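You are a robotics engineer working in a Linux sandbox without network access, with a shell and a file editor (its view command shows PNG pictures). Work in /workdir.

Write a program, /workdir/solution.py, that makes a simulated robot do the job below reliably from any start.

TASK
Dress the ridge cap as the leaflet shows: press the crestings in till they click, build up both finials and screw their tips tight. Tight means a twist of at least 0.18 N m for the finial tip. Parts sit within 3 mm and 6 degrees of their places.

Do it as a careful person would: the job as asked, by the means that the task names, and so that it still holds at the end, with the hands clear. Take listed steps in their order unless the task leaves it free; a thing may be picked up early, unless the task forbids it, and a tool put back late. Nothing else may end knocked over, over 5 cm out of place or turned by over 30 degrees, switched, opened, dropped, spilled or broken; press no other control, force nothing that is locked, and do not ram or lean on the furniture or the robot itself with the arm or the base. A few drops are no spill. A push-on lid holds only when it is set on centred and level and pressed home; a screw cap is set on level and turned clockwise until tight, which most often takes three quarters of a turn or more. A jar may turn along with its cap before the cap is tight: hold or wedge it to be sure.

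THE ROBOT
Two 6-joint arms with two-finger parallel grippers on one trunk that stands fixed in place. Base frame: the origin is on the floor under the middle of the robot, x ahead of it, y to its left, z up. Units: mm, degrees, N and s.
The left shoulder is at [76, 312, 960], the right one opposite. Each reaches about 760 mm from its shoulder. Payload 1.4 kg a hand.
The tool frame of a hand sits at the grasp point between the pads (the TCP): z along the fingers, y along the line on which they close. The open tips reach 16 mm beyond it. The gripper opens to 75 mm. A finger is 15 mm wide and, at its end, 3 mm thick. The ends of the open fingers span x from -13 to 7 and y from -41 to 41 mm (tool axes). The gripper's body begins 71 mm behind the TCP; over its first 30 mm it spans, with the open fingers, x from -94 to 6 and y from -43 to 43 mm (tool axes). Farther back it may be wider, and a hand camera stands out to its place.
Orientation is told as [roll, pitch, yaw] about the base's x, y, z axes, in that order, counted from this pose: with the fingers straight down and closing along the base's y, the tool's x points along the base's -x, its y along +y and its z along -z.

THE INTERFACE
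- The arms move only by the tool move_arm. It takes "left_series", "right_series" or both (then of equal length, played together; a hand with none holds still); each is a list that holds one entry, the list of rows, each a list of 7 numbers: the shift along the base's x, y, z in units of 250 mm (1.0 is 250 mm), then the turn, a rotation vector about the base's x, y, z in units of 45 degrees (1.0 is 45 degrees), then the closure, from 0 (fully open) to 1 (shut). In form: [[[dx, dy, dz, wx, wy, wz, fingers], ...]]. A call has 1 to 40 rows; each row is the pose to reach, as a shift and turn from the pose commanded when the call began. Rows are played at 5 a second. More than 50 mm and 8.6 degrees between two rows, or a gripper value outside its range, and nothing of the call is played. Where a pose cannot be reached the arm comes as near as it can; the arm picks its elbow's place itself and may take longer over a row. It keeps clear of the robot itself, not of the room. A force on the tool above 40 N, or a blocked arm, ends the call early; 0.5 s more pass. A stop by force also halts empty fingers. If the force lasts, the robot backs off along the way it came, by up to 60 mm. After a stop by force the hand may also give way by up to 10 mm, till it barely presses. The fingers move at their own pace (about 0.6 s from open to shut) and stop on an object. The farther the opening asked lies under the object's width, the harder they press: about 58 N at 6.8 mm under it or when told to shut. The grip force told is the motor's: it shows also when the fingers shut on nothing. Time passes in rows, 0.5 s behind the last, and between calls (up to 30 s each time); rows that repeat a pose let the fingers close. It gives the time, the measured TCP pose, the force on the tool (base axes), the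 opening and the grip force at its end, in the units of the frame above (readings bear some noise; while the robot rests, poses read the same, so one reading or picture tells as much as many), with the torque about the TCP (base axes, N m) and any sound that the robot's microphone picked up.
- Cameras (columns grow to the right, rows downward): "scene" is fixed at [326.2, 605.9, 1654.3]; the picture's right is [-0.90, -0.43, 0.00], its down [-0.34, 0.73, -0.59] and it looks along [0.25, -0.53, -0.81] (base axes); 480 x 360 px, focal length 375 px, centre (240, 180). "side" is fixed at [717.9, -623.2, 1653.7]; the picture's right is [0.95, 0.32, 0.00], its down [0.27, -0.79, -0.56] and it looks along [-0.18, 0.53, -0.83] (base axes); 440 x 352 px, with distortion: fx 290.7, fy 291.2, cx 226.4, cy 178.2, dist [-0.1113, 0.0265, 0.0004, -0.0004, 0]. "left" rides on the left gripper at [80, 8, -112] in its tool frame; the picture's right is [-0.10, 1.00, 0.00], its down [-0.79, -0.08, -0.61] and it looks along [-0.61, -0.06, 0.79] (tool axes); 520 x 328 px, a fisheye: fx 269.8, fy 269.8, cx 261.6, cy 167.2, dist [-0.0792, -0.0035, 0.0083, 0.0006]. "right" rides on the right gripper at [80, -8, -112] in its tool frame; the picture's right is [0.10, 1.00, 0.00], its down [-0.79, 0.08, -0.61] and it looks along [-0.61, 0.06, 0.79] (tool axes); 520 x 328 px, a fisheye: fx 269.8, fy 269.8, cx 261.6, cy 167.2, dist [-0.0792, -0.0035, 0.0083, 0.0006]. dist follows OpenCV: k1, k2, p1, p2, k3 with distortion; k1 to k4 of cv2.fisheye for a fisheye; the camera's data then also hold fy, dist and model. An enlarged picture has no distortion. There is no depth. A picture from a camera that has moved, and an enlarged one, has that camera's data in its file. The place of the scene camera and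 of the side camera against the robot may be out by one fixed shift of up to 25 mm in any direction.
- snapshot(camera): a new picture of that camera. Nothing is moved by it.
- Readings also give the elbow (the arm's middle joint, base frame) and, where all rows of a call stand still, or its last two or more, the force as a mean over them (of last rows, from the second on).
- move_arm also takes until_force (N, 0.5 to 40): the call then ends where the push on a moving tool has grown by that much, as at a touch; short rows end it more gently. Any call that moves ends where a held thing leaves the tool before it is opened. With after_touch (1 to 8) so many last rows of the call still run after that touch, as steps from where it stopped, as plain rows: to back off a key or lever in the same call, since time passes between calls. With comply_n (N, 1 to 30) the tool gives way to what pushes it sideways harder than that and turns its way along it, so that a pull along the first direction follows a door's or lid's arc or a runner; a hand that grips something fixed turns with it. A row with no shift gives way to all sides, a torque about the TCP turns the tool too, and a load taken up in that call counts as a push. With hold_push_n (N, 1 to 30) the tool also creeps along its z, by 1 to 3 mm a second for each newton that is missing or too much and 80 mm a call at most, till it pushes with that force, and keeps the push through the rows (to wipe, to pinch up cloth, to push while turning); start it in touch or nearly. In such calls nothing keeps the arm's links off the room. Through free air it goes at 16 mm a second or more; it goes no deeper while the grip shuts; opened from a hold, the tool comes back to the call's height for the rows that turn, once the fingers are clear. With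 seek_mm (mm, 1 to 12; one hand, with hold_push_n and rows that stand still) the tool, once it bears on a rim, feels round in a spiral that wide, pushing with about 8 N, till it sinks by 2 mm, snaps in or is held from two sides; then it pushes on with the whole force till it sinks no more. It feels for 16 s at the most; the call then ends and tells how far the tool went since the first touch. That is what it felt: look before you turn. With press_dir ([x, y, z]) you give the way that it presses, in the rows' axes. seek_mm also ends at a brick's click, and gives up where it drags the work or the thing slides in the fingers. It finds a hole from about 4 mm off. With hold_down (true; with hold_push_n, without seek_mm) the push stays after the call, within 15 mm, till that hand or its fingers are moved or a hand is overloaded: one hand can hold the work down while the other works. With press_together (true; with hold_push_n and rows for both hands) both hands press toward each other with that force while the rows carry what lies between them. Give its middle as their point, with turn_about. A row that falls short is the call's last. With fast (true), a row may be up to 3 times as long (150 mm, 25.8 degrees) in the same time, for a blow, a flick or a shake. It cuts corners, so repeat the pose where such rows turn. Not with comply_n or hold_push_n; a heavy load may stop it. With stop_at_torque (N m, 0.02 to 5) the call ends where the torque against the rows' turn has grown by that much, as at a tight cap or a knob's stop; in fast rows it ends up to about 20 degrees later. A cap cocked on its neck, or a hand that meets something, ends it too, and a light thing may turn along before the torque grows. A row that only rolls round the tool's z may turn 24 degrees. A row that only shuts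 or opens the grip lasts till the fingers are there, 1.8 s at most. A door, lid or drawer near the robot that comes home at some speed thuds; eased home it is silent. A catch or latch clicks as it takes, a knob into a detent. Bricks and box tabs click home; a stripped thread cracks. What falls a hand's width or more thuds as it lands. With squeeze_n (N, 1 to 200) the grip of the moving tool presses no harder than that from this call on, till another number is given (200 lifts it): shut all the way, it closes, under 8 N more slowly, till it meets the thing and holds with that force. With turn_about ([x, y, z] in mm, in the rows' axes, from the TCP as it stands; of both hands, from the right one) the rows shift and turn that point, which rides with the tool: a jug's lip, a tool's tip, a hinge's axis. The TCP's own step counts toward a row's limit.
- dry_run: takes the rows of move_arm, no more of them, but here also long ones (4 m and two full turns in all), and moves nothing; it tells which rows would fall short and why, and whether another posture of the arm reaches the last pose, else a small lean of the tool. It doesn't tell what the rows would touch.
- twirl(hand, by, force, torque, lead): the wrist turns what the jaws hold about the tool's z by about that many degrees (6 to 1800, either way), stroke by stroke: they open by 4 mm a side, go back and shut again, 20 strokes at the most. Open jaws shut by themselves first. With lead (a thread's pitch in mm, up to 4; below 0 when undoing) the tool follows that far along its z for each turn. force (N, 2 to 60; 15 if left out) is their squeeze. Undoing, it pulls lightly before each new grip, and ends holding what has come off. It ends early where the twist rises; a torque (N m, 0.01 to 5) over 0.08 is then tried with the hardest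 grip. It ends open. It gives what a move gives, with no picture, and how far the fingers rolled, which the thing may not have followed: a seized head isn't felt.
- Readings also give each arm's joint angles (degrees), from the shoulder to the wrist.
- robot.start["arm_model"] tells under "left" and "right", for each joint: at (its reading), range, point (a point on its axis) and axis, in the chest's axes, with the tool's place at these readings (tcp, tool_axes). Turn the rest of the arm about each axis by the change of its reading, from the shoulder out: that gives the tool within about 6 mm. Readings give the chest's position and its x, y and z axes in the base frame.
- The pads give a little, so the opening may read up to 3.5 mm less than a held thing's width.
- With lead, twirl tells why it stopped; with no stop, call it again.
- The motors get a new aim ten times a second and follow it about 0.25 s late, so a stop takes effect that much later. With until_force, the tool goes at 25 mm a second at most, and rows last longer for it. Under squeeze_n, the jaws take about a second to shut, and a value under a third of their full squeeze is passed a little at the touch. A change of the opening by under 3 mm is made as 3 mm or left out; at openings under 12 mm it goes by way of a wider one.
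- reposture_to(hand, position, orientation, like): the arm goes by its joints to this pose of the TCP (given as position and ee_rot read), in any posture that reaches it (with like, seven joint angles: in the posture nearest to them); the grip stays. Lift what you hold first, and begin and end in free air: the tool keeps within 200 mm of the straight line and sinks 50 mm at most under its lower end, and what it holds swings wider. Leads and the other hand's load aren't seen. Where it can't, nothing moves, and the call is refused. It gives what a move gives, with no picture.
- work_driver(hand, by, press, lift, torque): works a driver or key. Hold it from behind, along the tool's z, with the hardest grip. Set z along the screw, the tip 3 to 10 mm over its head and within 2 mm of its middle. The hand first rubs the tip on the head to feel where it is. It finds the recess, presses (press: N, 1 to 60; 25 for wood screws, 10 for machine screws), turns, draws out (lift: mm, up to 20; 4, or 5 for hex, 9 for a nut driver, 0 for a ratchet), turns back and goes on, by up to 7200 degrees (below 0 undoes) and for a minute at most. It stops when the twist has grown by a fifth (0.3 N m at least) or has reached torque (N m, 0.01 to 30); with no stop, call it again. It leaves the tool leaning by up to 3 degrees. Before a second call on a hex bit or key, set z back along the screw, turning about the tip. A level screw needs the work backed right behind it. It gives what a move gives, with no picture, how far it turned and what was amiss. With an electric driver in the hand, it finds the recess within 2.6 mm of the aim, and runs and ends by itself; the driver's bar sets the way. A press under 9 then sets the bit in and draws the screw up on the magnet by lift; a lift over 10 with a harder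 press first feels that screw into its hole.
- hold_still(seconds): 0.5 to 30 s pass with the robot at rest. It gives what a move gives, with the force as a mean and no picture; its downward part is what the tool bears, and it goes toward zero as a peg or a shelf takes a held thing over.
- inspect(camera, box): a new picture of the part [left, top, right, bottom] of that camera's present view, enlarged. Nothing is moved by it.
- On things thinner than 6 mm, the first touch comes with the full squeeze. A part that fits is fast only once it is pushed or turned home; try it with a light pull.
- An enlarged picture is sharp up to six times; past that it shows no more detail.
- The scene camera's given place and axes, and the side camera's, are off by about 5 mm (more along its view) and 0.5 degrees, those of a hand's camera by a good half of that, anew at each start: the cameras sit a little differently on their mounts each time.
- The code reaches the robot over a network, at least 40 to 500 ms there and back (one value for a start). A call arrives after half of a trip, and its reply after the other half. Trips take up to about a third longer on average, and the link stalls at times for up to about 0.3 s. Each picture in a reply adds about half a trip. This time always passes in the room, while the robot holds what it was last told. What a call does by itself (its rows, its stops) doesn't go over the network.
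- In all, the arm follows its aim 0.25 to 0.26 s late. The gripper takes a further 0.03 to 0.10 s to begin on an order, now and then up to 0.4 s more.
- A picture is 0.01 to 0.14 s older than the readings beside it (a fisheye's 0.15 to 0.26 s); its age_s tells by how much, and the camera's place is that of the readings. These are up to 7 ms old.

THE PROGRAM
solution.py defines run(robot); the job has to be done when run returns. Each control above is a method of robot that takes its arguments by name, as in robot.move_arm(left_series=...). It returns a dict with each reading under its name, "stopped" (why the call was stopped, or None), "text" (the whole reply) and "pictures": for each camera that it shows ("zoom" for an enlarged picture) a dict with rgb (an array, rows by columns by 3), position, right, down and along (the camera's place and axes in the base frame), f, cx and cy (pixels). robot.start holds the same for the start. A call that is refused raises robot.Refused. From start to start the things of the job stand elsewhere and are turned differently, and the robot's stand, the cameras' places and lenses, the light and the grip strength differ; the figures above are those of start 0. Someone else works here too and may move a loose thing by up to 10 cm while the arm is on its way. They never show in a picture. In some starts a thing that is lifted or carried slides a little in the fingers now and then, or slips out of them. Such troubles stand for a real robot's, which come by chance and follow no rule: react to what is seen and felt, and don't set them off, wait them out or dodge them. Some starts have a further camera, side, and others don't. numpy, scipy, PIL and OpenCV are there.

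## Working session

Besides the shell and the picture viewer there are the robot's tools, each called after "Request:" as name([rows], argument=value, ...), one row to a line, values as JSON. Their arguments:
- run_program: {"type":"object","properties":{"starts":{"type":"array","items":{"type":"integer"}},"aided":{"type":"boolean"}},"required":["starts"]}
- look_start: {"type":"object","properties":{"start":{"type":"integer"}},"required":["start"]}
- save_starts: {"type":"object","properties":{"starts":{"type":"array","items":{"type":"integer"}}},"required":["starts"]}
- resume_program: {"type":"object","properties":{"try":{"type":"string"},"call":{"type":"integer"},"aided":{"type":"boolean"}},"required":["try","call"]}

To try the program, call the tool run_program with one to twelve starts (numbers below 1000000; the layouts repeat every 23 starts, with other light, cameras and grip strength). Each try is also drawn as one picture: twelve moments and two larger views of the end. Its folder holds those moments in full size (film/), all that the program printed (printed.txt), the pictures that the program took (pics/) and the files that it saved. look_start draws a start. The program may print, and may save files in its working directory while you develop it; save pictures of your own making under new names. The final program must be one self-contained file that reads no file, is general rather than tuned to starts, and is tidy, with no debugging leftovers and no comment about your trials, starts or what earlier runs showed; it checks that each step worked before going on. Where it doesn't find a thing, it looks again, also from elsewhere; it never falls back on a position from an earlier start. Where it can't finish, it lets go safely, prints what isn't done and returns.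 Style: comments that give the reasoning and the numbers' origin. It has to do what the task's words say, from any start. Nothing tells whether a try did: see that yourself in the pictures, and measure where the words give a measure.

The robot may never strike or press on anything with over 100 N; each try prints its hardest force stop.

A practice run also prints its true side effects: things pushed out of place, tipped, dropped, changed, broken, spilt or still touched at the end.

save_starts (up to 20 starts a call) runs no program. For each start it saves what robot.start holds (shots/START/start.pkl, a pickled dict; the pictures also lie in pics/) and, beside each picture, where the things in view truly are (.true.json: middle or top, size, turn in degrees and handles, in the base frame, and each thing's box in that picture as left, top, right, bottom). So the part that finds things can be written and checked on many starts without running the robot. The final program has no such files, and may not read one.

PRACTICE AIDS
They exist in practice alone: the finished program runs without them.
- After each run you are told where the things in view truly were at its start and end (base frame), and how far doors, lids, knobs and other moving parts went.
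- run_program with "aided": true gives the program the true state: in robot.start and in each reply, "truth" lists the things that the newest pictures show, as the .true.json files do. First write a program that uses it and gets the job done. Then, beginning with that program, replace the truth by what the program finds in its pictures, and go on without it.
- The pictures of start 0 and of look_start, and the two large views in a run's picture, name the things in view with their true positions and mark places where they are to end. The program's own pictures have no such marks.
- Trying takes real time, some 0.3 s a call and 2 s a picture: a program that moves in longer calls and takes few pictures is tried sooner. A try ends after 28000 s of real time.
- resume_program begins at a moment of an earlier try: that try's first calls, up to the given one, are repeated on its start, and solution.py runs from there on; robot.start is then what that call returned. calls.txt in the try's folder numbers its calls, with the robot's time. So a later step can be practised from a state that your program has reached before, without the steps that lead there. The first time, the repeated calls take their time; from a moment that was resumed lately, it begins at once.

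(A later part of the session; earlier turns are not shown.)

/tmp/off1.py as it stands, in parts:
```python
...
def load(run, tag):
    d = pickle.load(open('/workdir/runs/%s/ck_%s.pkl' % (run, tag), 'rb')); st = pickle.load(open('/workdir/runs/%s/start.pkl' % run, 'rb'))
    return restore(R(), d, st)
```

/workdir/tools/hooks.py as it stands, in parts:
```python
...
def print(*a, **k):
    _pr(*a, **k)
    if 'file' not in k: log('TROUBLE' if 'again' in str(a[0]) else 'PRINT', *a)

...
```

```bash
cd /workdir && cat src/80_skills* src/90_job*
```

```text
# ---------------------------------------------------------------- handling a part

STROKES = 45         # about twice as many as the thread's 5.6 turns take
ATTEMPTS = 6         # at each place


class Fitter(Bench):
    """Takes the parts and fits them."""

    # ------------------------------------------------------------ taking and setting down

    def sight(self, plan, proof):
        """Makes sure, by that share of its outline, that the part is where the plan has it."""
        part, planned = plan.part, plan.part.at()
        if self.look(plan.arm, part.spot()).proof[part] < proof:
            self.forget(part)
            raise Trouble(f"the {part.kind} isn't where it was")
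        change = inverse(planned) @ part.at()
        if np.linalg.norm(change[:3, 3]) > 15 or np.linalg.norm(turn_of(change)) > 15:
            raise Trouble(f"the {part.kind} has moved")

    def take(self, plan, proof, grip=None):
        """Grips a part and lifts it."""
        arm, part, grip = plan.arm, plan.part, GRIPS[grip or plan.part.kind]

        def stance(rise=0):
            return raised(upright(part.at()) @ plan.take, rise)

        # The fingertips stay 15 mm over the part till it has been seen to be still there.
        top = apply(part.at(), part.shape.corners)[:, 2].max()
        self.travel(arm, stance(top - apply(stance(), PAD)[2] + 24), grip.width + grip.spare)
        part.doubt(2, 0.5, 0.3, 2)
        self.sight(plan, proof)
        arm.go(stance(6), step=8)
        for rise in (5, 0, 0, 0):
            self.sight(plan, proof)
            if arm.settle(stance(rise), PAD, (1.5, 1.5, 1.0, 1.5, 1.5, 1.5)) < 1.7 and rise == 0:
                break
        else:
            raise Trouble(f"the hand doesn't come to rest at the {part.kind}")
        if part.kind in CRESTINGS and not part.flat:
            self.emptied.append(inverse(self.ridge.at()) @ stance() @ inverse(plan.put))
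        arm.grip(0)
        # The jaws centre the part and square it up. A round or two-faced one counts as turned the
        # way in which it will be set down.
        off = inverse(arm.tool()) @ stance()
        off = nudge(np.r_[off[:3, 3], turn_of(off)] * (1, 0, 1, 0, 1, 0))
        part.put(off @ inverse(plan.put), 0.3, 0.3, 0.5, 0.5, holder=arm)
        part.may_slide(1.2, 1)
        arm.held, arm.gripped, arm.taken_at, arm.sounds = part, grip.width, arm.tool(), ""
        self.check_grip(arm)
        arm.go(raised(arm.tool(), 45), step=8, free=False, push=0.5 * UP)
        self.check_grip(arm)
        self.look(arm, part.spot(15))

    def let_go(self, arm):
        part, grip = arm.held, GRIPS[arm.held.kind]
        arm.rest()
        arm.grip(max(grip.width, arm.gripped) + (LETTING_GO if part.kind in CRESTINGS else grip.spare))
        arm.held = None

    def back_off(self, arm):
        """Draws the open hand back from a part, or straight up if something stands behind it."""
        T = arm.tool()
        path = [pose(-35 * T[:3, 2]) @ T, pose(-60 * T[:3, 2] + 10 * UP) @ T]
        if min(gaps(arm, B, arm.width, self.cloud())[1] for B in path) < 10:
            path = [raised(T, 45)]
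        arm.go(*path, step=8)

    def spots(self, arm, part, goal):
        visited = [thing.at()[:3, 3] for thing in self.loose()] + 2 * [goal[:3, 3]]
        return sorted(free_spots(arm, part.kind, goal, visited, self.cloud(part)), key=lambda spot: spot[0])

    def set_down(self, arm, tool=None):
        """Lets the part that is in the hand go on the table: with the hand at the given pose, or
        on a free spot that is handy for this arm's rod, or else where it came from."""
        part, spot = arm.held, None
        if tool is None:
            goal = min((self.ridge.at() @ place_of(part.kind, end) for end in (1, -1)),
                       key=lambda T: np.linalg.norm(T[:3, 3] - arm.points[0]))
            spot = cheapest(settings(arm, part, self.spots(arm, part, goal), goal, self.cloud(part)))
            tool = arm.taken_at

        def stance(rise):
            return raised(spot[1] @ inverse(part.at()) if spot else tool, rise)

        self.travel(arm, stance(LEEWAY))
        self.look(arm, part.spot(15))
        self.check_grip(arm)
        arm.go(stance(0), step=4, free=False, push=-UP)
        x, y, _ = apply(part.in_room(), HEIGHT[part.kind] / 2 * UP)
        yaw = heading(part.in_room()[:3, 0])
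        self.let_go(arm)
        part.put(standing(x, y, TABLE, yaw), 3, 0.5, 0.2, 3)
        self.back_off(arm)
        self.look(arm, part.spot())
        # How a globe or a fallen part has come to rest remains to be seen.
        if part.kind == "globe":
            part.stands = False
        elif not part.stands:
            self.forget(part)

    def put_back(self, arm):
        """Returns the cresting that is in the hand to its rack."""
        part, slot = arm.held, self.emptied[-1]
        self.enter(arm, slot)
        arm.go(self.over(arm, slot, 0), step=4, free=False, push=-UP)
        self.let_go(arm)
        part.put(self.ridge.at() @ slot, 1, 1, 1, 1)
        self.back_off(arm)

    # ------------------------------------------------------------ making room

    def loose(self, *kinds):
        return [thing for thing in self.things if thing.loose and thing.kind in (kinds or FINIAL)]

    def nearest_first(self, T):
        return sorted(self.arms, key=lambda arm: np.linalg.norm(T[:3, 3] - arm.points[0]))

    def choose(self, parts, goal):
        """The best way to fill a place, by the nearest arm and with the first part if that is easy."""
        best = None
        for part, arm in product(parts, self.nearest_first(goal)):
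            cloud = self.cloud(part)
            ways = raisings(arm, part, part.at(), goal, cloud) if part.flat else plans(arm, part, goal, cloud)
            best = cheapest([*ways, *filter(None, [best])])
            if best and best.cost < 1.5:
                break
        return best

    def most_in_the_way(self, plan, goal=None):
        tools = [plan.part.at() @ plan.take] + ([] if goal is None else [goal @ plan.put])
        return max((other for other in self.loose() if other is not plan.part), default=plan.part,
                   key=lambda other: sum(stance_cost(plan.arm, T, OPEN, 0, apply(other.at(), CLOUDS[other.kind]))
                                         for T in tools))

    def rake(self, take, hook, proof):
        """Draws a hood nearer that stands beyond the fingertips' reach."""
        arm, tip, hood = take.arm, take.part, hook.part

        def stance(drawn, rise):
            tool = hood.at() @ between(hook.take, hook.put, drawn)
            return raised(tool @ inverse(take.put), rise) @ inverse(tip.at())

        self.take(take, proof, "knob")
        # From the level hand only the neck is in view, so the hood is first seen from a steeper one.
        start = stance(0, 45)
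        self.travel(arm, drawn_in(arm, pose(start[:3, 3], hand_axes(42, heading(start[:3, 2])))))
        self.sight(hook, proof)
        self.travel(arm, stance(0, 30))
        for _ in range(2):
            self.look(arm, hood.spot())
            arm.settle(stance(0, 20), apply(tip.at(), (0, 0, 20)), (2, 2, 3, 3, 3, 3))
        for drawn, rise in ((0, -2), (1, 0), (0.8, 5), (0.8, 35)):
            arm.go(stance(drawn, rise), step=4, free=False)
        hood.put(pose((stance(0.8, 0) - stance(0, 0))[:3, 3]) @ hood.at(), 15, 0.5, 0.2, 10)
        self.look(arm, hood.spot())

    def pick_up(self, part, proof, depth=3):
        """Takes up the part, or a tip with which it has raked it nearer, or else a neighbour that
        is in the way of that. Returns the arm, if any of this can be done."""
        arm, bare = self.nearest_first(part.at())[0], self.cloud(*self.loose())
        plan, tips = easiest_hold(arm, part, bare), self.loose("tip")
        if part.kind == "hood" and tips and not (plan and plan.cost < AWKWARD):
            tip = min(tips, key=lambda tip: np.linalg.norm(tip.at()[:3, 3] - arm.points[0]))
            if raking := easiest_raking(arm, part, tip, self.cloud(part, tip)):
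                self.rake(*raking[1:], proof)
                return arm
            plan = (easiest_raking(arm, part, tip, bare) or [None])[-1]
        elif hold := easiest_hold(arm, part, self.cloud(part)):
            self.take(hold, proof)
            return arm
        return plan and depth and self.pick_up(self.most_in_the_way(plan), proof, depth - 1)

    def lay_out(self, part, goal, proof):
        """Turns a fallen cresting round, or moves it into the open, if either arm can."""
        for arm in self.nearest_first(part.at()):
            spots = [part.spot()[0]] + [T[:3, 3] for _, T in self.spots(arm, part, pose(arm.points[0]))[:12]]
            if laying := cheapest(layings(arm, part, goal, spots, self.cloud(part))):
                _, grip, plan, tool = laying
                self.take(plan, proof, grip)
                self.set_down(arm, tool)
                return True
        return False

    def make_way(self, part, goal, proof, itself):
        """Moves a neighbour that keeps the hand from a part or its goal, or else the part itself:
        nearer, or turned the better way."""
        if part.flat:
            return self.lay_out(part, goal, proof)
        bare = self.cloud(part, *self.loose())
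        plan = not itself and cheapest(plans(self.nearest_first(goal)[0], part, goal, bare))
        if plan and plan.cost < AWKWARD:
            part = self.most_in_the_way(plan, goal)
        arm = part.kind in FINIAL and self.pick_up(part, proof)
        if arm:
            self.set_down(arm)
        return bool(arm)

    def find_bore(self, arm, globe):
        """The direction of a globe's bore. If no lookout shows its mouth, that is the one which is
        hidden best from all of them."""
        bores = unit(np.random.default_rng(0).normal(size=(3000, 3)))
        scores = np.zeros(len(bores))
        for lookout in LOOKOUTS:
            self.visit(arm, lookout)
            look = self.look(arm, globe.spot())
            if look.seen[globe] > 60 and look.quality[globe] > LIKELY:
                scores += look.mouth_scores(globe, bores)
            if scores.max() > 0.12:
                break
        return bores[scores.argmax()]

    def stand_up(self, part, proof):
        """Turns a fallen part, or a globe that may have rolled, toward the upright.

        A globe drops onto a flat by itself once its bore is within 24 degrees of the vertical.
        """
        arm, axis = self.nearest_first(part.at())[0], part.at()[:3, 2]
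        if part.kind == "globe":
            axis = self.find_bore(arm, part)
            part.stands = abs(axis[2]) > np.cos(np.radians(20))
        if not part.stands:
            grip = "foot" if part.kind == "pedestal" else part.kind
            # It may roll on as it is let go, so it is kept well away from the table's edge.
            spots = [spot for spot in self.spots(arm, part, pose(arm.points[0]))
                     if on_work_area(spot[1][:3, 3], 90)]
            turning = cheapest(turnings(arm, part, grip, axis, spots[:5], self.cloud()))
            if not turning:
                raise Trouble(f"the {part.kind} has rolled out of reach")
            self.take(turning[1], proof, grip)
            self.set_down(arm, turning[2])

    def stock(self, kind, goal, proof):
        """The loose parts of a kind, once they have been looked for and all that can stand do."""
        for _ in range(8):
            self.search(kind, self.nearest_first(goal))
            fallen = [part for part in self.loose(kind) if not part.stands and kind in FINIAL]
            if not fallen:
                return self.loose(kind)
            self.stand_up(fallen[0], proof)
        raise Trouble(f"the {kind} won't stand up")

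    def fetch(self, kind, end, proof):
        """Gets a part into a hand that can fit it, and returns that arm."""
        for moves in range(5):
            goal = self.ridge.at() @ place_of(kind, end)
            parts = sorted(self.stock(kind, goal, proof),
                           key=lambda part: -end * (inverse(self.ridge.at()) @ part.at())[0, 3])
            if not parts:
                raise Trouble(f"no {kind} is to be seen")
            # A part that has slipped is taken again, even from its slot or its rod.
            parts = [part for part in parts if part.flat or np.linalg.norm((part.at() - goal)[:2, 3]) < 10] or parts
            plan = self.choose(parts, goal)
            if plan and plan.cost < AWKWARD or moves == 4:
                break
            if not self.make_way(parts[0], goal, proof, itself=kind == "hood" and moves % 2 == 0):
                break
        if not plan:
            # It may have been seen wrongly, so it is looked for anew.
            for part in self.loose(kind):
                self.forget(part)
            raise Trouble(f"the {kind} can't be reached")
        self.take(plan, proof)
        return plan.arm

    # ------------------------------------------------------------ fitting

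    def over(self, arm, place, height):
        """The hand's pose with its part at that height over a place on the ridge."""
        return raised(self.ridge.at() @ place, height) @ inverse(arm.held.at())

    def off_place(self, thing, place):
        """How far a part is from a place on the ridge: along it, across it and upward."""
        return (inverse(self.ridge.at()) @ thing.in_room() - place)[:3, 3]

    def height(self, arm, place):
        self.check_grip(arm)
        return self.off_place(arm.held, place)[2]

    def line_up(self, arm, place, height, tolerance, half=35):
        """Looks and corrects till a picture shows the part's lower end over its place."""
        part = arm.held
        lower_end = (0, 0, part.shape.corners[:, 2].min())
        for _ in range(8):
            self.check_grip(arm)
            self.look(arm, (apply(part.in_room(), lower_end), half))
            goal, point = self.over(arm, place, height), apply(part.at(), lower_end)
            if np.abs(arm.off_by(goal, point, tolerance)[0]).max() < 1:
                return
            arm.settle(goal, point, 0.8 * np.array(tolerance), tries=4)

    def enter(self, arm, place):
        """Brings the tenon into its slot, or the bore onto its rod."""
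        part, entry = arm.held, entry_of(arm.held.kind)
        self.travel(arm, self.over(arm, place, entry + LEEWAY))
        self.check_grip(arm)
        self.look(arm, part.spot(20))
        for _ in range(5):
            arm.go(self.over(arm, place, entry + 7), step=5)
            self.line_up(arm, place, entry + 6, (1.1, 1.1, 3.5, 1.5, 1.5, 1.5))
            arm.go(self.over(arm, place, entry - 10), step=3, free=False)
            # The arm is so soft that the least rubbing stops it, so it may need a light push.
            for force in (1.5, 3) if part.kind in CRESTINGS else (1, 2):
                if self.height(arm, place) > entry - 7:
                    arm.follow([arm.joints_for(self.over(arm, place, entry - 10))[0]], free=False, push=-force * UP)
            if self.height(arm, place) < entry - 6:
                return
        raise Trouble(f"the {part.kind} won't go in")

    def press(self, arm, place):
        """Presses a cresting straight down, harder each time, till it clicks.

        The aims that make a straight push lie 10 mm ahead of the hand for each newton, so it takes
        long rows to build it up. A push along a plain line would go sideways and tip the ridge.
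        Even so, friction and sag draw the hand toward the robot by about a third of the push, which
        cocks the tenon; so the push slants outward by about that share, more or less in turn. Some
        of it is kept at the end, or the arm would spring up and draw the tenon out.
        """
        def clicked():
            return "snap" in arm.sounds or "click" in arm.sounds

        away = unit((arm.tool()[:3, 3] - arm.points[0]) * (1, 1, 0))
        for force, slant in ((22, 0.2), (27, 0.3), (27, 0.1), (32, 0.3), (32, 0.15), (32, 0.42),
                             (37, 0.3), (37, 0.42), (42, 0.35)):
            if not clicked():
                arm.follow(arm.line([self.over(arm, place, 2)], 3), free=False, push=-3 * UP)
                self.check_grip(arm)
            if not clicked():
                aims = [arm.q + arm.yield_under(f * (slant * away - UP), arm.q)
                        for f in (6, 6, force, force, force, 8, 5, 3)]
                arm.send(aims, [1] * len(aims), fast=True)
        if not clicked():
            raise Trouble(f"the {arm.held.kind} doesn't click")

    def lower(self, arm, place):
        """Slides a round part down its rod till it rests."""
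        arm.go(self.over(arm, place, 0), step=8, free=False)
        if self.height(arm, place) > 2:
            arm.follow([arm.joints_for(self.over(arm, place, 0))[0]], free=False, push=-1.5 * UP)
        if self.height(arm, place) > 12:
            raise Trouble(f"the {arm.held.kind} sticks on its rod")

    def lower_hood(self, arm, place):
        """Slides a hood down its rod and past the ridge's end.

        Its flat end has 1 mm to spare there, so it is set square, drawn outward against the rod and
        tilted away; where it still catches, it is turned to and fro. It goes in short stages: held
        up in a long one, the arm would tip the ridge.
        """
        top, neck = RIDGE_TOP - PLATE_TOP, pose(GRIPS["hood"].height * UP)
        arm.go(self.over(arm, place, top + 9), step=8, free=False)
        self.line_up(arm, place, top + 9, (2.5, 2.5, 5, 1, 1, 0.7), 70)
        push = 1.5 * (self.ridge.at() @ place)[:3, 0] - UP
        for tilt, twist in ((1.5, 0), (3, 0), (3, 3), (3, -3), (0, 0)):
            before = np.inf
            while 2.5 < (height := self.height(arm, place)) < before - 2:
                swing = neck @ pose(R=turn(np.multiply((0, -tilt, twist), min(height / top, 1)))) @ inverse(neck)
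                arm.go(self.over(arm, place @ swing, max(height - 13, -3)), step=5, free=False, push=push)
                before = height
        if self.height(arm, place) > 6:
            raise Trouble("the hood sticks on its rod")

    def screw(self, arm, tip, place):
        """Turns a tip down its thread, stroke by stroke, till it is tight."""
        width = GRIPS["tip"].width + GRIPS["tip"].spare
        stroke = longest_stroke(arm, upright(tip.at()), self.cloud(tip))
        if len(stroke) < 3:
            raise Trouble("the hand has no room to turn the tip")

        def poses(hands):
            return [upright(tip.at()) @ hand for hand in hands]

        def nearest():
            return int(np.argmin([np.linalg.norm(turn_of(T @ inverse(arm.tool()))) for T in poses(stroke)]))

        def measure():
            self.belief.loosen(tip.slot, [0, 0, 1, 0, 0, 0])
            self.look(arm, (apply(tip.at(), (0, 0, 5)), 30))
            return self.off_place(tip, place)[2]

        for count in range(STROKES):
            arm.go(*poses(stroke[nearest()::-1]), step=50)
            if count % 3 == 0:
                measure()
            arm.settle(poses(stroke)[0], PAD, (2, 2, 1.5, 2, 2, 3), tries=3)
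            arm.grip(0)
            if not arm.holding():
                arm.grip(width)
                self.forget(tip)
                raise Trouble("the tip isn't on its rod")
            tight = (not arm.go(*poses(stroke[1:]), step=50, free=False, stop_at_torque=0.2)
                     and self.tighten(arm, poses(stroke[nearest():])))
            tip.guess = raised(tip.guess, -PITCH * 8 * nearest() / 360)
            if tight:
                arm.rest()
            arm.grip(width)
            if tight and measure() < 1.5:
                return
        raise Trouble("the tip doesn't get tight")

    def tighten(self, arm, arc):
        """Goes on along the arc in small steps, and tells whether the tip got tight.

        The joints' friction adds up to 0.11 N m to the reading, so 0.32 leaves more than the 0.18 asked.
        """
        firm = 0
        for A, B in zip(arc, arc[1:]):
            for share in (0.5, 1):
                arm.go(between(A, B, share), step=50, free=False)
                firm += arm.twist > 0.32
                if firm == 3 or arm.twist > 0.48:
                    return True
        return False

    def fitted(self, kind, end):
        return next((thing for thing in self.things
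                     if thing.kind == kind and thing.fitted_to and thing.guess[0, 3] * end > 0), None)

    def seat(self, part, place):
        """Takes a part for sitting in its place. A tip first rests on the end of its rod."""
        tip = part.kind == "tip"
        part.put(raised(place, THREAD * tip), 0.4, 2 if tip else 0.5, 0.3, 0.5, fitted_to=self.ridge)

    def confirm(self, arm, part):
        """Makes sure that a part shows in its place. White on white its outline may be faint; then
        it is viewed from the lookouts too, and must at least not turn up on the table.

        The outline alone isn't enough, since a washer's also fits the hood's bare neck.
        """
        part.credit = 0
        for lookout in (None, *LOOKOUTS):
            if lookout:
                self.visit(arm, lookout)
            look = self.look(arm, part.spot(20))
            if part.kind in FINIAL and look.sees_through(part):
                part.credit = 0
                break
            part.credit = max(part.credit, look.proof[part])
            if lookout:
                self.discover(look)
            if not part.fitted_to or part.credit >= LIKELY:
                break
        if part.fitted_to and part.credit < FAINT:
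            self.forget(part)
        if not part.fitted_to:
            raise Trouble("a part isn't in its place")
        part.credit = 1.0

    def fit(self, kind, end, proof):
        place = place_of(kind, end)
        arm, part = self.nearest_first(self.ridge.at() @ place)[0], self.fitted(kind, end)
        if not part:
            arm = next((arm for arm in self.arms if arm.held), None) or self.fetch(kind, end, proof)
            part = arm.held
            self.enter(arm, place)
            if kind in CRESTINGS:
                self.press(arm, place)
            elif kind == "hood":
                self.lower_hood(arm, place)
            else:
                self.lower(arm, place)
            self.let_go(arm)
            self.seat(part, place)
        if kind == "tip":
            self.screw(arm, part, place)
        self.back_off(arm)
        self.confirm(arm, part)
        self.park(arm)

    # ------------------------------------------------------------ when things go wrong

    def recover(self, arm, kind, end, attempt):
        """Brings a hand up clear. A part that has left it has to be found anew, unless it was over
        its place, and one that can't be fitted as it is held is set down."""
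        place, part = place_of(kind, end), arm.held
        # What it has learnt of its friction while it was held up by something is worthless.
        arm.lead, arm.droop = FRICTION_LEAD, np.zeros(6)
        if not part:
            return
        at_place = (np.abs(self.off_place(part, place)) < (10, 10, entry_of(kind) + LEEWAY + 7)).all()
        if not arm.holding():
            seated = self.over(arm, place, 0)
            self.dropped.add(part.kind)
            self.let_go(arm)
            if not at_place:
                self.forget(part)
            elif kind in FINIAL[1:]:
                # Whether it has dropped onto its rod shows from where it would have been let go.
                self.seat(part, place)
                arm.go(seated, step=8)
            else:
                # A cresting isn't home yet, and a hood may hang on the ridge's end.
                hung = (RIDGE_TOP - PLATE_TOP) * (kind == "hood")
                part.put(raised(self.ridge.at() @ place, hung), 1, 2 + hung / 2, 1, 1 + hung / 10)
                self.back_off(arm)
            return
        if at_place:
            arm.go(self.over(arm, place, entry_of(kind) + LEEWAY), step=8, free=False, push=UP)
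            part.may_slide(2, 6)
        # A globe may have turned in the fingers without that showing, and so may a part that keeps failing.
        if part.kind in FINIAL and (part.kind != kind or kind == "globe" or attempt == 3 or not part.stands
                                    or strain(arm, self.over(arm, place, 0)) > AWKWARD):
            self.set_down(arm)

    def fill(self, kind, end):
        """Fills one place on the ridge, trying again where a step fails."""
        for attempt in range(ATTEMPTS):
            try:
                for arm in self.arms if attempt else ():
                    self.recover(arm, kind, end, attempt)
                for arm in self.nearest_first(self.ridge.at() @ place_of(kind, end)) if attempt in (2, 4) else ():
                    self.reorient(arm)
                # A part that is found again where it seemed to be gone is just hard to make out.
                return self.fit(kind, end, proof=FAINT if attempt else LIKELY)
            except self.mishaps as mishap:
                if attempt == ATTEMPTS - 1:
                    raise
                print(f"Trying again: {mishap}.")

    def withdraw(self):
        """Empties the hands as gently as it can, and takes them clear."""
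        for arm in self.arms:
            with suppress(*self.mishaps):
                if arm.held:
                    (self.put_back if arm.held.kind in CRESTINGS else self.set_down)(arm)
            with suppress(*self.mishaps):
                if arm.held:
                    self.let_go(arm)
                    self.back_off(arm)
                self.park(arm)


def run(robot):
    fitter = Fitter(robot)
    to_do = list(product(CRESTINGS + FINIAL, (1, -1)))
    try:
        fitter.survey()
        while to_do:
            fitter.fill(*to_do[0])
            to_do.pop(0)
        print("The ridge cap is dressed and both tips are tight.")
    except fitter.mishaps as mishap:
        fitter.withdraw()
        print(f"Stopped: {mishap}. Not fitted: {', '.join(kind for kind, _ in to_do)}.")
```

```bash
cd /workdir && ls runs/072_start240 | head -20; python3 - <<'E'
import pickle, numpy as np
np.set_printoptions(precision=1, suppress=True, linewidth=200)
m=pickle.load(open('runs/072_start240/moves.pkl','rb'))
print(len(m), type(m[0]))
for r in m:
    n,arm,by,done,q,aims,tool=r[:7]
    if arm=='right' and 340<=n<=480:
        print(n,by,done,np.array(q),np.array(aims[-1])-np.array(q), np.array(tool)[:3,3] if np.ndim(tool)==2 else tool)
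E
```

```text
calls.txt
ck_gaveupwasher-1.pkl
ck_gaveupwasher1.pkl
ck_hood-1.pkl
ck_hood1.pkl
ck_survey.pkl
ck_trouble106.pkl
ck_trouble116.pkl
ck_trouble327.pkl
ck_trouble337.pkl
ck_trouble519.pkl
ck_trouble526.pkl
ck_trouble542.pkl
ck_trouble560.pkl
ck_trouble571.pkl
ck_trouble577.pkl
film
film.png
log.txt
looks.pkl
397 <class 'dict'>Traceback (most recent call last):
  File "<stdin>", line 6, in <module>
KeyError: slice(None, 7, None)
```

```bash
cd /workdir && python3 - <<'E'
import pickle, numpy as np
np.set_printoptions(precision=1, suppress=True, linewidth=200)
m=pickle.load(open('runs/072_start240/moves.pkl','rb'))
print(m[0].keys())
for r in m:
    if r['arm']=='right' and 340<=r['n']<=480:
        print(r['n'],r['by'],r['done'],np.array(r['q']),np.array(r['aims'][-1])-np.array(r['q']), np.array(r['tool'])[:3,3])
E
sed -n '400,470p' runs/072_start240/calls.txt | cut -c1-220
```

```text
dict_keys(['n', 'arm', 'by', 'q0', 'a0', 'aims', 'q', 'done', 'held', 'free', 'path', 'tq', 'unit', 'F', 'M', 't', 'w', 'tool'])
340 rest True [21.3 27.9 62.1 65.3 96.7 21.9] [ 0.3 -0.3  0.3 -0.1 -0.1 -0.1] [ 470.4 -151.  1010.7]
344 rest True [21.2 28.  61.8 65.4 96.6 21.9] [ 0.1 -0.2  0.3 -0.1 -0.   0. ] [ 470.8 -150.5 1012. ]
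346 follow True [-35.3  -5.5 103.8  48.8  83.9  -6.6] [-0.2  0.8 -1.2 -1.2 -1.  -0.9] [ 328.  -480.6 1013.5]
347 follow True [-35.2  -6.8 103.2  48.9  83.6  -6.7] [-0.1 -1.2 -0.8 -1.3 -0.7  0. ] [ 329.8 -478.4 1023.9]
357 follow True [ 18.9  53.1  50.   34.  145.5  48.5] [ 0.1  1.4 -2.1  1.8  1.4  1.1] [ 646.8 -224.5  949. ]
358 follow True [ 18.7  60.2  63.9  13.  146.1  49. ] [-0.2  1.3  0.9 -1.5  1.3  0.8] [ 648.2 -229.1  832.7]
359 rest True [ 18.8  60.   64.   12.7 146.1  48.9] [-0.1  0.1 -0.3  0.4  0.1  0.1] [ 648.6 -227.   834.5]
362 follow True [ 19.1  63.2  62.6  11.8 147.2  50.6] [ 0.4  1.2 -1.  -0.8  1.2  1.1] [ 651.7 -227.1  814.5]
363 rest True [ 19.   63.1  62.5  12.  147.2  50.6] [ 0.1 -0.  -0.  -0.1  0.2  0. ] [ 651.8 -228.9  815.4]
366 follow True [ 19.3  63.1  62.4  14.8 146.8  52.1] [ 0.4 -0.2 -0.   0.3 -1.1  0.3] [ 645.7 -228.5  810.2]
367 follow True [ 19.2  63.   62.6  14.  146.3  51.7] [ 0.1  0.  -0.4 -1.1 -1.  -0.8] [ 647.2 -228.   810.7]
368 rest True [ 19.3  63.   62.6  14.  146.3  51.7] [ 0.  -0.2 -0.  -0.1  0.1 -0.2] [ 647.5 -227.2  810.9]
371 follow True [ 19.4  63.6  62.4  13.1 146.9  51.6] [ 0.4  1.5 -0.1 -1.3  1.4 -1.1] [ 648.7 -226.5  808.1]
372 follow True [ 19.1  63.9  62.1  14.  146.7  51.6] [-0.1 -0.4  0.1  0.4 -1.5 -0.1] [ 646.7 -229.9  804.7]
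373 follow True [ 19.3  63.8  62.3  13.2 146.7  51.5] [ 0.2 -0.  -0.2 -1.   0.1 -0. ] [ 648.3 -225.7  806.2]
374 grip True [ 19.3  63.8  62.3  13.1 146.7  51.6] [ 0.2  0.  -0.3 -0.9  0.1 -0.1] [ 648.3 -226.7  806.1]
375 follow True [ 19.3  60.5  60.1  18.9 146.7  51.5] [ 0.1 -2.9 -1.2  1.1  0.3 -0. ] [ 648.9 -227.3  842.2]
376 rest True [ 19.2  60.7  60.   18.9 146.6  51.5] [ 0.1 -0.3 -0.  -0.2  0.2 -0.2] [ 649.1 -227.4  840.3]
379 follow True [ 19.3  51.6  41.3  48.2 146.7  52.6] [ 0.7  0.7 -2.1  1.6  1.6  0.4] [ 630.8 -232.3  994.4]
380 follow True [ 19.9  51.7  42.3  48.1 146.9  52.8] [ 0.5 -3.2  1.2 -2.   1.9  0.7] [ 628.3 -228.5  987.6]
381 follow True [ 19.8  51.4  42.3  47.8 147.   52.9] [ 0.2 -3.4  1.3 -2.1  2.   0.7] [ 628.9 -229.   991.2]
382 follow True [ 19.6  60.3  23.7  53.9 147.6  51.9] [ -0.4   6.1 -11.8   7.7   1.2  -0.6] [ 650.1 -225.4 1004.7]
383 rest True [ 19.8  59.2  20.9  53.2 147.6  52.1] [-0.1  0.7  2.3  0.6  0.2 -0.3] [ 653.9 -220.2 1032.8]
386 follow True [ 18.9  62.   32.1  47.6 146.4  52.5] [-0.2 -1.5 -0.1  0.8 -0.5  0.8] [ 654.7 -225.9  947.3]
387 rest True [ 19.   61.8  32.5  47.5 146.4  52.6] [ 0.  -0.4 -1.1  0.2  0.3 -0.2] [ 653.7 -225.7  947.6]
390 follow True [ 19.1  59.1  29.6  52.4 145.5  52.6] [ 0.  -3.7  2.5 -1.8 -0.7  0.1] [ 644.4 -227.3  981.4]
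391 follow True [ 19.1  60.7  25.7  51.2 145.9  53.7] [0.1 0.9 0.1 1.2 1.2 0.3] [ 656.  -223.7  990.6]
392 follow True [ 19.1  61.6  25.4  53.8 146.2  53.7] [ 0.1 -1.7  1.4  0.6 -0.  -1.1] [ 649.1 -227.2  980.1]
393 rest True [ 19.1  60.3  27.4  52.5 146.3  53.6] [ 0.1  0.3 -2.2  1.1  0.2 -0.2] [ 649.1 -227.3  983. ]
396 follow True [ 18.7  61.3  25.6  54.6 145.   53.5] [-0.2 -4.8  2.5 -2.2 -0.6  0. ] [ 647.4 -227.7  975.4]
397 follow True [ 19.   58.9  28.9  53.1 146.3  53.6] [-0.1  1.3 -5.7  1.3  0.1 -1.2] [ 644.1 -228.5  984.3]
398 follow True [ 19.2  62.6  30.   53.  146.2  53.9] [-0.1 -1.3 -4.9 -0.1 -1.3 -0.7] [ 642.3 -227.4  941.1]
399 rest True [ 19.2  61.9  31.4  49.4 146.3  55.1] [ 0.1 -0.6 -2.   3.4 -0.1 -1.5] [ 650.9 -224.8  945.8]
402 follow True [ 18.9  56.9  33.7  51.  144.8  54.8] [-0.2 -1.  -7.   1.7 -0.9 -2.4] [ 640.7 -229.8  976.5]
403 follow True [ 19.   58.1  32.4  50.9 145.   54. ] [ 0.   1.3 -4.9  0.1  1.  -2.5] [ 643.4 -226.4  972.4]
404 follow True [ 19.   58.5  31.2  50.1 145.1  53.3] [ 0.1  1.3 -3.9  0.8  1.1 -2.2] [ 647.6 -225.7  976.4]
405 follow True [ 19.   59.9  31.9  49.8 145.5  53.1] [ 0.1 -2.2 -3.8  0.3  0.8 -2.6] [ 647.  -226.8  960.5]
406 rest True [ 19.1  59.3  33.6  48.4 145.5  53.6] [ 0.1 -0.3 -2.7  1.4  0.  -1.3] [ 647.7 -225.8  958.2]
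409 follow True [ 18.9  56.   36.1  47.6 144.5  52.5] [-0.2 -1.9 -3.7  0.9 -0.8 -1.9] [ 644.2 -227.9  976. ]
410 follow True [ 18.9  56.1  36.7  47.7 144.5  52.4] [ 0.1  1.6 -4.8 -0.1  1.2 -2.3] [ 642.4 -226.9  971.3]
411 follow True [ 19.   56.5  36.5  47.3 144.7  52.2] [ 0.1  1.6 -4.7  0.3  1.2 -2.1] [ 643.8 -226.9  970.4]
412 follow True [ 19.   56.6  37.   46.2 145.2  52.3] [ 0.1 -0.7 -4.7  1.2  0.9 -0.9] [ 645.8 -227.   968.2]
413 rest True [ 19.   57.3  40.2  43.3 145.3  52.9] [ 0.1 -1.2 -4.1  2.8  0.  -1.3] [ 646.8 -226.9  947.3]
416 follow True [ 18.7  54.8  40.5  44.1 144.3  52.5] [-0.1 -1.2 -7.5  4.6 -0.6 -2.2] [ 645.  -227.6  967.7]
417 follow True [ 18.8  56.2  37.   47.5 144.5  52.8] [ 0.   1.1 -3.5  1.2  1.2 -2.8] [ 643.4 -225.7  970.5]
418 follow True [ 18.9  56.3  36.6  47.6 144.5  52.6] [ 0.1  1.3 -4.  -0.   1.5 -2.4] [ 644.  -226.5  971.1]
419 follow True [ 18.8  56.5  36.4  47.1 144.5  51.8] [-0.2 -0.5 -3.9  0.6  0.2 -1.7] [ 645.5 -227.2  971.7]
420 rest True [ 18.8  56.9  37.8  45.6 144.6  52.1] [ 0.1 -0.8 -2.3  1.6  0.2 -1.1] [ 646.7 -225.3  961.7]
423 follow True [ 18.6  56.8  37.1  46.5 144.2  52.5] [-0.2 -0.2 -6.   3.7 -0.8 -0.9] [ 646.1 -227.2  965. ]
424 follow True [ 18.8  56.3  36.6  47.6 144.3  52.4] [-0.   0.1 -4.9  2.7  1.4 -2. ] [ 643.7 -226.1  971.4]
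425 follow True [ 18.8  56.9  35.5  48.4 144.3  52.7] [ 0.1  2.  -5.5  3.1  1.6 -1.1] [ 643.9 -226.9  970.7]
426 follow True [ 18.8  57.7  35.   47.9 144.5  52.6] [ 0.1  1.1 -3.9  1.2  1.7 -2.2] [ 646.6 -226.5  967. ]
427 rest True [ 18.8  58.9  37.1  45.8 144.6  52.9] [ 0.1 -1.6 -3.   2.7  0.3 -1.1] [ 647.7 -225.7  945.2]
430 follow True [ 18.8  57.   37.3  46.6 144.6  53.4] [ 0.1 -1.6 -6.9  5.4  1.8 -1.3] [ 646.  -226.6  962.8]
431 follow True [ 18.8  57.6  36.3  47.1 144.6  53.3] [ 0.1 -0.8 -5.1  4.3  0.4 -2.8] [ 646.8 -226.1  961.9]
432 follow True [ 18.8  57.3  36.9  46.7 144.5  53.1] [ 0.2  0.  -6.9  5.8  0.5 -2.7] [ 646.7 -226.3  961.7]
433 follow True [ 18.8  57.1  35.7  47.9 144.5  53.1] [ 0.1 -0.  -5.1  4.2  1.8 -2.6] [ 645.7 -226.4  969.1]
434 rest True [ 18.9  57.9  38.2  45.5 144.5  53.5] [ 0.1 -1.1 -3.5  3.5  0.5 -1.2] [ 647.2 -225.6  949.9]
437 follow True [ 18.5  56.8  36.7  47.5 143.4  53.2] [-0.2 -1.5 -6.3  5.6 -0.9 -2.3] [ 646.  -227.7  965.2]
438 follow True [ 18.6  57.3  35.3  48.5 143.5  53.4] [ 0.1  1.7 -6.   5.   1.9 -2.5] [ 645.7 -226.2  966.9]
439 follow True [ 18.6  59.3  31.9  50.  143.4  53.4] [ 0.1  0.4 -3.5  4.3  2.  -2.3] [ 649.  -224.4  965.2]
440 follow True [ 18.6  60.4  31.3  50.4 143.6  53.8] [ 0.2 -1.4 -5.3  5.4  2.  -1.2] [ 649.1 -225.3  956.9]
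441 follow True [ 18.3  62.8  26.8  56.6 142.5  58.7] [-0.2 -0.6 -4.1  6.1  0.3 -1.6] [ 643.4 -226.4  949.1]
442 follow True [ 18.3  66.7  43.4  37.9 144.   57. ] [-0.2 -1.5  2.8 -2.2  1.4 -2.3] [ 648.8 -228.1  843.5]
443 rest True [ 18.5  67.4  43.1  37.9 144.1  57.2] [-0.1 -1.  -0.7  1.   0.6 -1. ] [ 648.1 -226.   838.1]
446 follow True [ 18.5  67.7  42.2  38.9 144.   58.7] [ 0.1 -4.   2.4  0.3  0.6 -0.4] [ 649.9 -225.7  842.5]
447 follow True [ 18.5  67.9  43.5  37.3 144.   58.6] [ 0.2 -4.3  0.4  2.6  0.6 -2.3] [ 649.7 -226.4  834.8]
448 follow True [ 18.5  67.8  43.6  37.2 144.1  58.5] [ 0.1 -5.5  1.9  1.2  0.5 -2.7] [ 649.4 -226.3  835.4]
449 follow True [ 18.4  66.4  46.1  35.4 143.2  57.9] [ 0.3 -4.7 -0.2  3.   0.1 -2.2] [ 648.7 -226.6  835.5]
450 rest True [ 18.4  66.5  44.8  36.9 143.4  58.2] [ 0.1 -1.2  0.5 -0.4  0.6 -1. ] [ 648.6 -226.5  840.1]
453 follow True [ 18.5  65.8  44.7  37.4 143.5  58.2] [ 0.5 -4.5 -0.6  3.   2.2 -2.3] [ 649.1 -226.3  848.3]
454 follow True [ 18.5  65.5  44.8  37.7 143.6  58.3] [ 0.6 -4.4 -1.   3.   2.3 -2.4] [ 648.6 -227.   849.9]
455 follow True [ 18.6  64.8  45.   37.6 143.8  58.3] [ 0.6 -3.9 -1.   1.2  2.2 -2.3] [ 649.3 -226.6  856. ]
456 rest True [ 18.5  65.   45.1  37.4 143.8  58.3] [ 0.2 -1.6 -0.9  1.3  0.8 -0.8] [ 649.4 -227.5  853.7]
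459 follow True [ 18.7  69.7  42.9  36.7 144.8  58.3] [ 0.1 -1.2  0.5 -0.5  3.3 -2.6] [ 649.2 -226.8  821.7]
460 follow True [ 18.7  69.9  45.7  33.1 144.7  59.2] [ 0.  -4.6  2.9 -1.7 -0.1 -0.6] [ 649.5 -227.7  807.5]
461 rest True [ 18.7  69.7  44.8  34.7 144.7  59.2] [ 0.2 -1.1  0.1 -0.5  0.8 -0.8] [ 648.8 -228.5  813.2]
462 grip True [ 18.7  69.9  44.3  35.8 144.7  59.2] [ 0.2 -1.3  0.6 -1.6  0.8 -0.7] [ 646.9 -229.   813.3]
463 follow True [ 18.7  67.9  38.5  46.9 144.7  59.2] [ 0.2 -4.4 -1.8 -0.3  0.8 -0.8] [ 636.9 -232.2  851.7]
464 rest True [ 18.7  68.3  37.4  48.6 144.7  59.1] [ 0.2 -1.8  0.3 -0.7  0.8 -0.8] [ 634.9 -232.6  852.5]
467 follow True [ 19.6  53.5  43.6  59.5 145.3  61. ] [ 0.4 -1.8 -4.5  1.5  1.7 -0.1] [ 593.7 -237.8  948.9]
468 follow True [-34.1  -6.6 108.4  44.8  87.   -8.9] [-0.5  1.7 -7.3  5.2 -3.1  0.8] [ 321.1 -483.5  999.7]
469 follow True [-34.2  -5.9 108.   45.6  86.3  -9.1] [-0.8  1.3 -7.   5.  -2.8  3. ] [ 321.8 -480.8  996.9]
470 follow True [-34.6 -10.  107.8  46.   86.2  -8.5] [-0.7  0.5 -6.8  5.  -2.8  2.9] [ 317.4 -479.6 1019.4]
471 follow True [-34.4  -5.9 108.   46.   85.8  -8.1] [-0.3  1.2 -7.   5.  -2.7  3. ] [ 321.  -479.1  996.7]
472 follow True [-34.6  -6.5 107.9  46.4  85.5  -7.8] [-0.6 -0.4 -6.8  4.6 -2.6  2.9] [ 319.2 -478.9 1000.1]
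473 follow True [-34.5  -6.4 107.9  46.4  85.5  -7.6] [-0.7  1.6 -6.9  4.6 -2.8  2.9] [ 319.7 -477.9  998.9]
474 follow True [-34.6  -6.1 107.9  46.4  85.2  -7.6] [-0.6  1.6 -6.9  4.6 -2.7  3.1] [ 319.9 -477.7  997.7]
475 follow True [-34.3  -5.7 107.8  46.4  84.8  -7.3] [-0.3  1.3 -6.8  4.6 -2.5  3. ] [ 322.5 -475.5  996.6]
476 follow True [-34.4  -9.6 107.4  46.7  84.8  -6.7] [-0.7  0.5 -6.4  4.3 -2.6  2.6] [ 319.4 -474.4 1018.2]
400 564.8 s snapshot
401 565.4 s inspect
402 567.3 s move_arm
403 568.4 s move_arm
404 569.4 s move_arm
405 570.5 s move_arm
406 571.5 s move_arm
407 571.7 s snapshot
408 572.1 s inspect
409 573.8 s move_arm
410 574.8 s move_arm
411 575.9 s move_arm
412 577.1 s move_arm
413 578.1 s move_arm
414 578.3 s snapshot
415 578.7 s inspect
416 580.5 s move_arm
417 581.7 s move_arm
418 582.8 s move_arm
419 583.8 s move_arm
420 584.9 s move_arm
421 585.0 s snapshot
422 585.4 s inspect
423 587.3 s move_arm
424 588.4 s move_arm
425 589.4 s move_arm
426 590.6 s move_arm
427 591.7 s move_arm
428 591.8 s snapshot
429 592.2 s inspect
430 594.0 s move_arm
431 595.0 s move_arm
432 596.1 s move_arm
433 597.2 s move_arm
434 598.2 s move_arm
435 598.4 s snapshot
436 598.8 s inspect
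437 600.6 s move_arm
438 601.7 s move_arm
439 602.8 s move_arm
440 603.9 s move_arm
441 605.8 s move_arm
442 609.1 s move_arm
443 610.2 s move_arm
444 610.5 s snapshot
445 611.0 s inspect
446 612.6 s move_arm
447 613.6 s move_arm
448 614.7 s move_arm
449 615.9 s move_arm
450 617.0 s move_arm
451 617.1 s snapshot
452 617.6 s inspect
453 619.2 s move_arm
454 620.3 s move_arm
455 621.4 s move_arm
456 622.4 s move_arm
457 622.6 s snapshot
458 623.0 s inspect
459 624.6 s move_arm
460 626.1 s move_arm
461 627.1 s move_arm
462 628.3 s move_arm
463 630.5 s move_arm
464 631.5 s move_arm
465 631.7 s snapshot
466 632.1 s inspect
467 634.0 s move_arm
468 637.9 s move_arm
469 639.0 s move_arm
470 640.0 s move_arm
```

```bash
cd /workdir && ls -d runs/06[0-9]* runs/07* | tr '\n' ' '; python3 - <<'E'
import pickle, numpy as np, glob
np.set_printoptions(precision=1, suppress=True, linewidth=200)
tot=0
for f in sorted(glob.glob('runs/06[3-9]*/moves.pkl')+glob.glob('runs/07*/moves.pkl')):
    m=pickle.load(open(f,'rb'))
    big=[]
    for r in m:
        if r['by']=='follow' and r['done'] and r['free']:
            d=np.array(r['path'][-1])-np.array(r['q']) if np.ndim(r['path'])==2 else np.array(r['path'])-np.array(r['q'])
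            if np.abs(d).max()>3: big.append((r['n'],int(np.abs(d).argmax()),round(float(np.abs(d).max()),1), round(float(r['q'][2]))))
    print(f.split('/')[1], len(m), len(big), big[:8])
E
```

```text
runs/060_start161 runs/060_start162 runs/060_start163 runs/060_start164 runs/060_start165 runs/060_start166 runs/060_start167 runs/060_start168 runs/060_start169 runs/060_start170 runs/060_start171 runs/060_start172 runs/061_start161 runs/062_start161 runs/063_start117 runs/063_start122 runs/063_start163 runs/063_start164 runs/063_start167 runs/063_start168 runs/063_start171 runs/064_start165 runs/065_start165 runs/066_start165 runs/067_start184 runs/067_start185 runs/067_start186 runs/067_start187 runs/067_start189 runs/067_start191 runs/068_start184 runs/068_start185 runs/068_start186 runs/068_start188 runs/068_start190 runs/068_start191 runs/068_start192 runs/068_start194 runs/069_start207 runs/069_start208 runs/069_start209 runs/069_start210 runs/069_start211 runs/069_start212 runs/069_start213 runs/069_start214 runs/069_start215 runs/069_start216 runs/069_start217 runs/069_start218 runs/070_start12 runs/070_start13 runs/070_start14 runs/070_start15 runs/070_start16 runs/070_start17 runs/070_start18 runs/070_start19 runs/070_start20 runs/070_start21 runs/070_start22 runs/071_start230 runs/071_start231 runs/071_start232 runs/071_start233 runs/071_start234 runs/071_start235 runs/071_start236 runs/071_start237 runs/072_start238 runs/072_start239 runs/072_start240 runs/072_start241 runs/072_start253 runs/072_start254 063_start117 229 0 []
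063_start122 370 0 []
063_start163 324 0 []
063_start164 282 0 []
063_start167 321 0 []
063_start168 327 0 []
063_start171 305 0 []
064_start165 32 0 []
065_start165 286 0 []
066_start165 5 0 []
067_start184 763 0 []
067_start185 534 0 []
067_start186 541 0 []
067_start187 579 1 [(162, 2, 3.3, 25)]
067_start189 452 1 [(321, 3, 3.4, 41)]
067_start191 658 0 []
068_start184 220 0 []
068_start185 507 0 []
068_start186 423 0 []
068_start188 291 0 []
068_start190 661 0 []
068_start191 515 0 []
068_start192 303 0 []
068_start194 599 0 []
069_start207 887 0 []
069_start208 909 0 []
069_start209 925 0 []
069_start210 955 0 []
069_start211 949 0 []
069_start212 943 0 []
069_start213 1024 0 []
069_start214 884 0 []
069_start215 885 1 [(279, 2, 3.1, 38)]
069_start216 895 0 []
069_start217 850 0 []
069_start218 880 0 []
071_start230 569 0 []
071_start231 1269 0 []
071_start232 1288 2 [(435, 2, 4.2, 22), (696, 1, 3.0, 39)]
071_start233 490 0 []
071_start234 877 90 [(1070, 3, 3.7, 50), (1071, 3, 3.2, 50), (1072, 3, 3.4, 50), (1073, 3, 4.0, 52), (1077, 3, 3.0, 51), (1080, 3, 3.6, 50), (1084, 3, 3.8, 50), (1085, 3, 3.6, 50)]
071_start235 555 0 []
071_start236 591 0 []
071_start237 446 0 []
072_start238 485 1 [(96, 2, 3.5, 42)]
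072_start239 834 1 [(227, 2, 4.1, 33)]
072_start240 397 78 [(382, 2, 10.1, 24), (386, 1, 3.3, 32), (390, 3, 3.4, 30), (397, 2, 4.3, 29), (402, 2, 4.8, 34), (416, 2, 5.0, 41), (423, 2, 3.5, 37), (425, 2, 3.1, 36)]
072_start241 371 0 []
072_start253 746 0 []
072_start254 180 0 []
```

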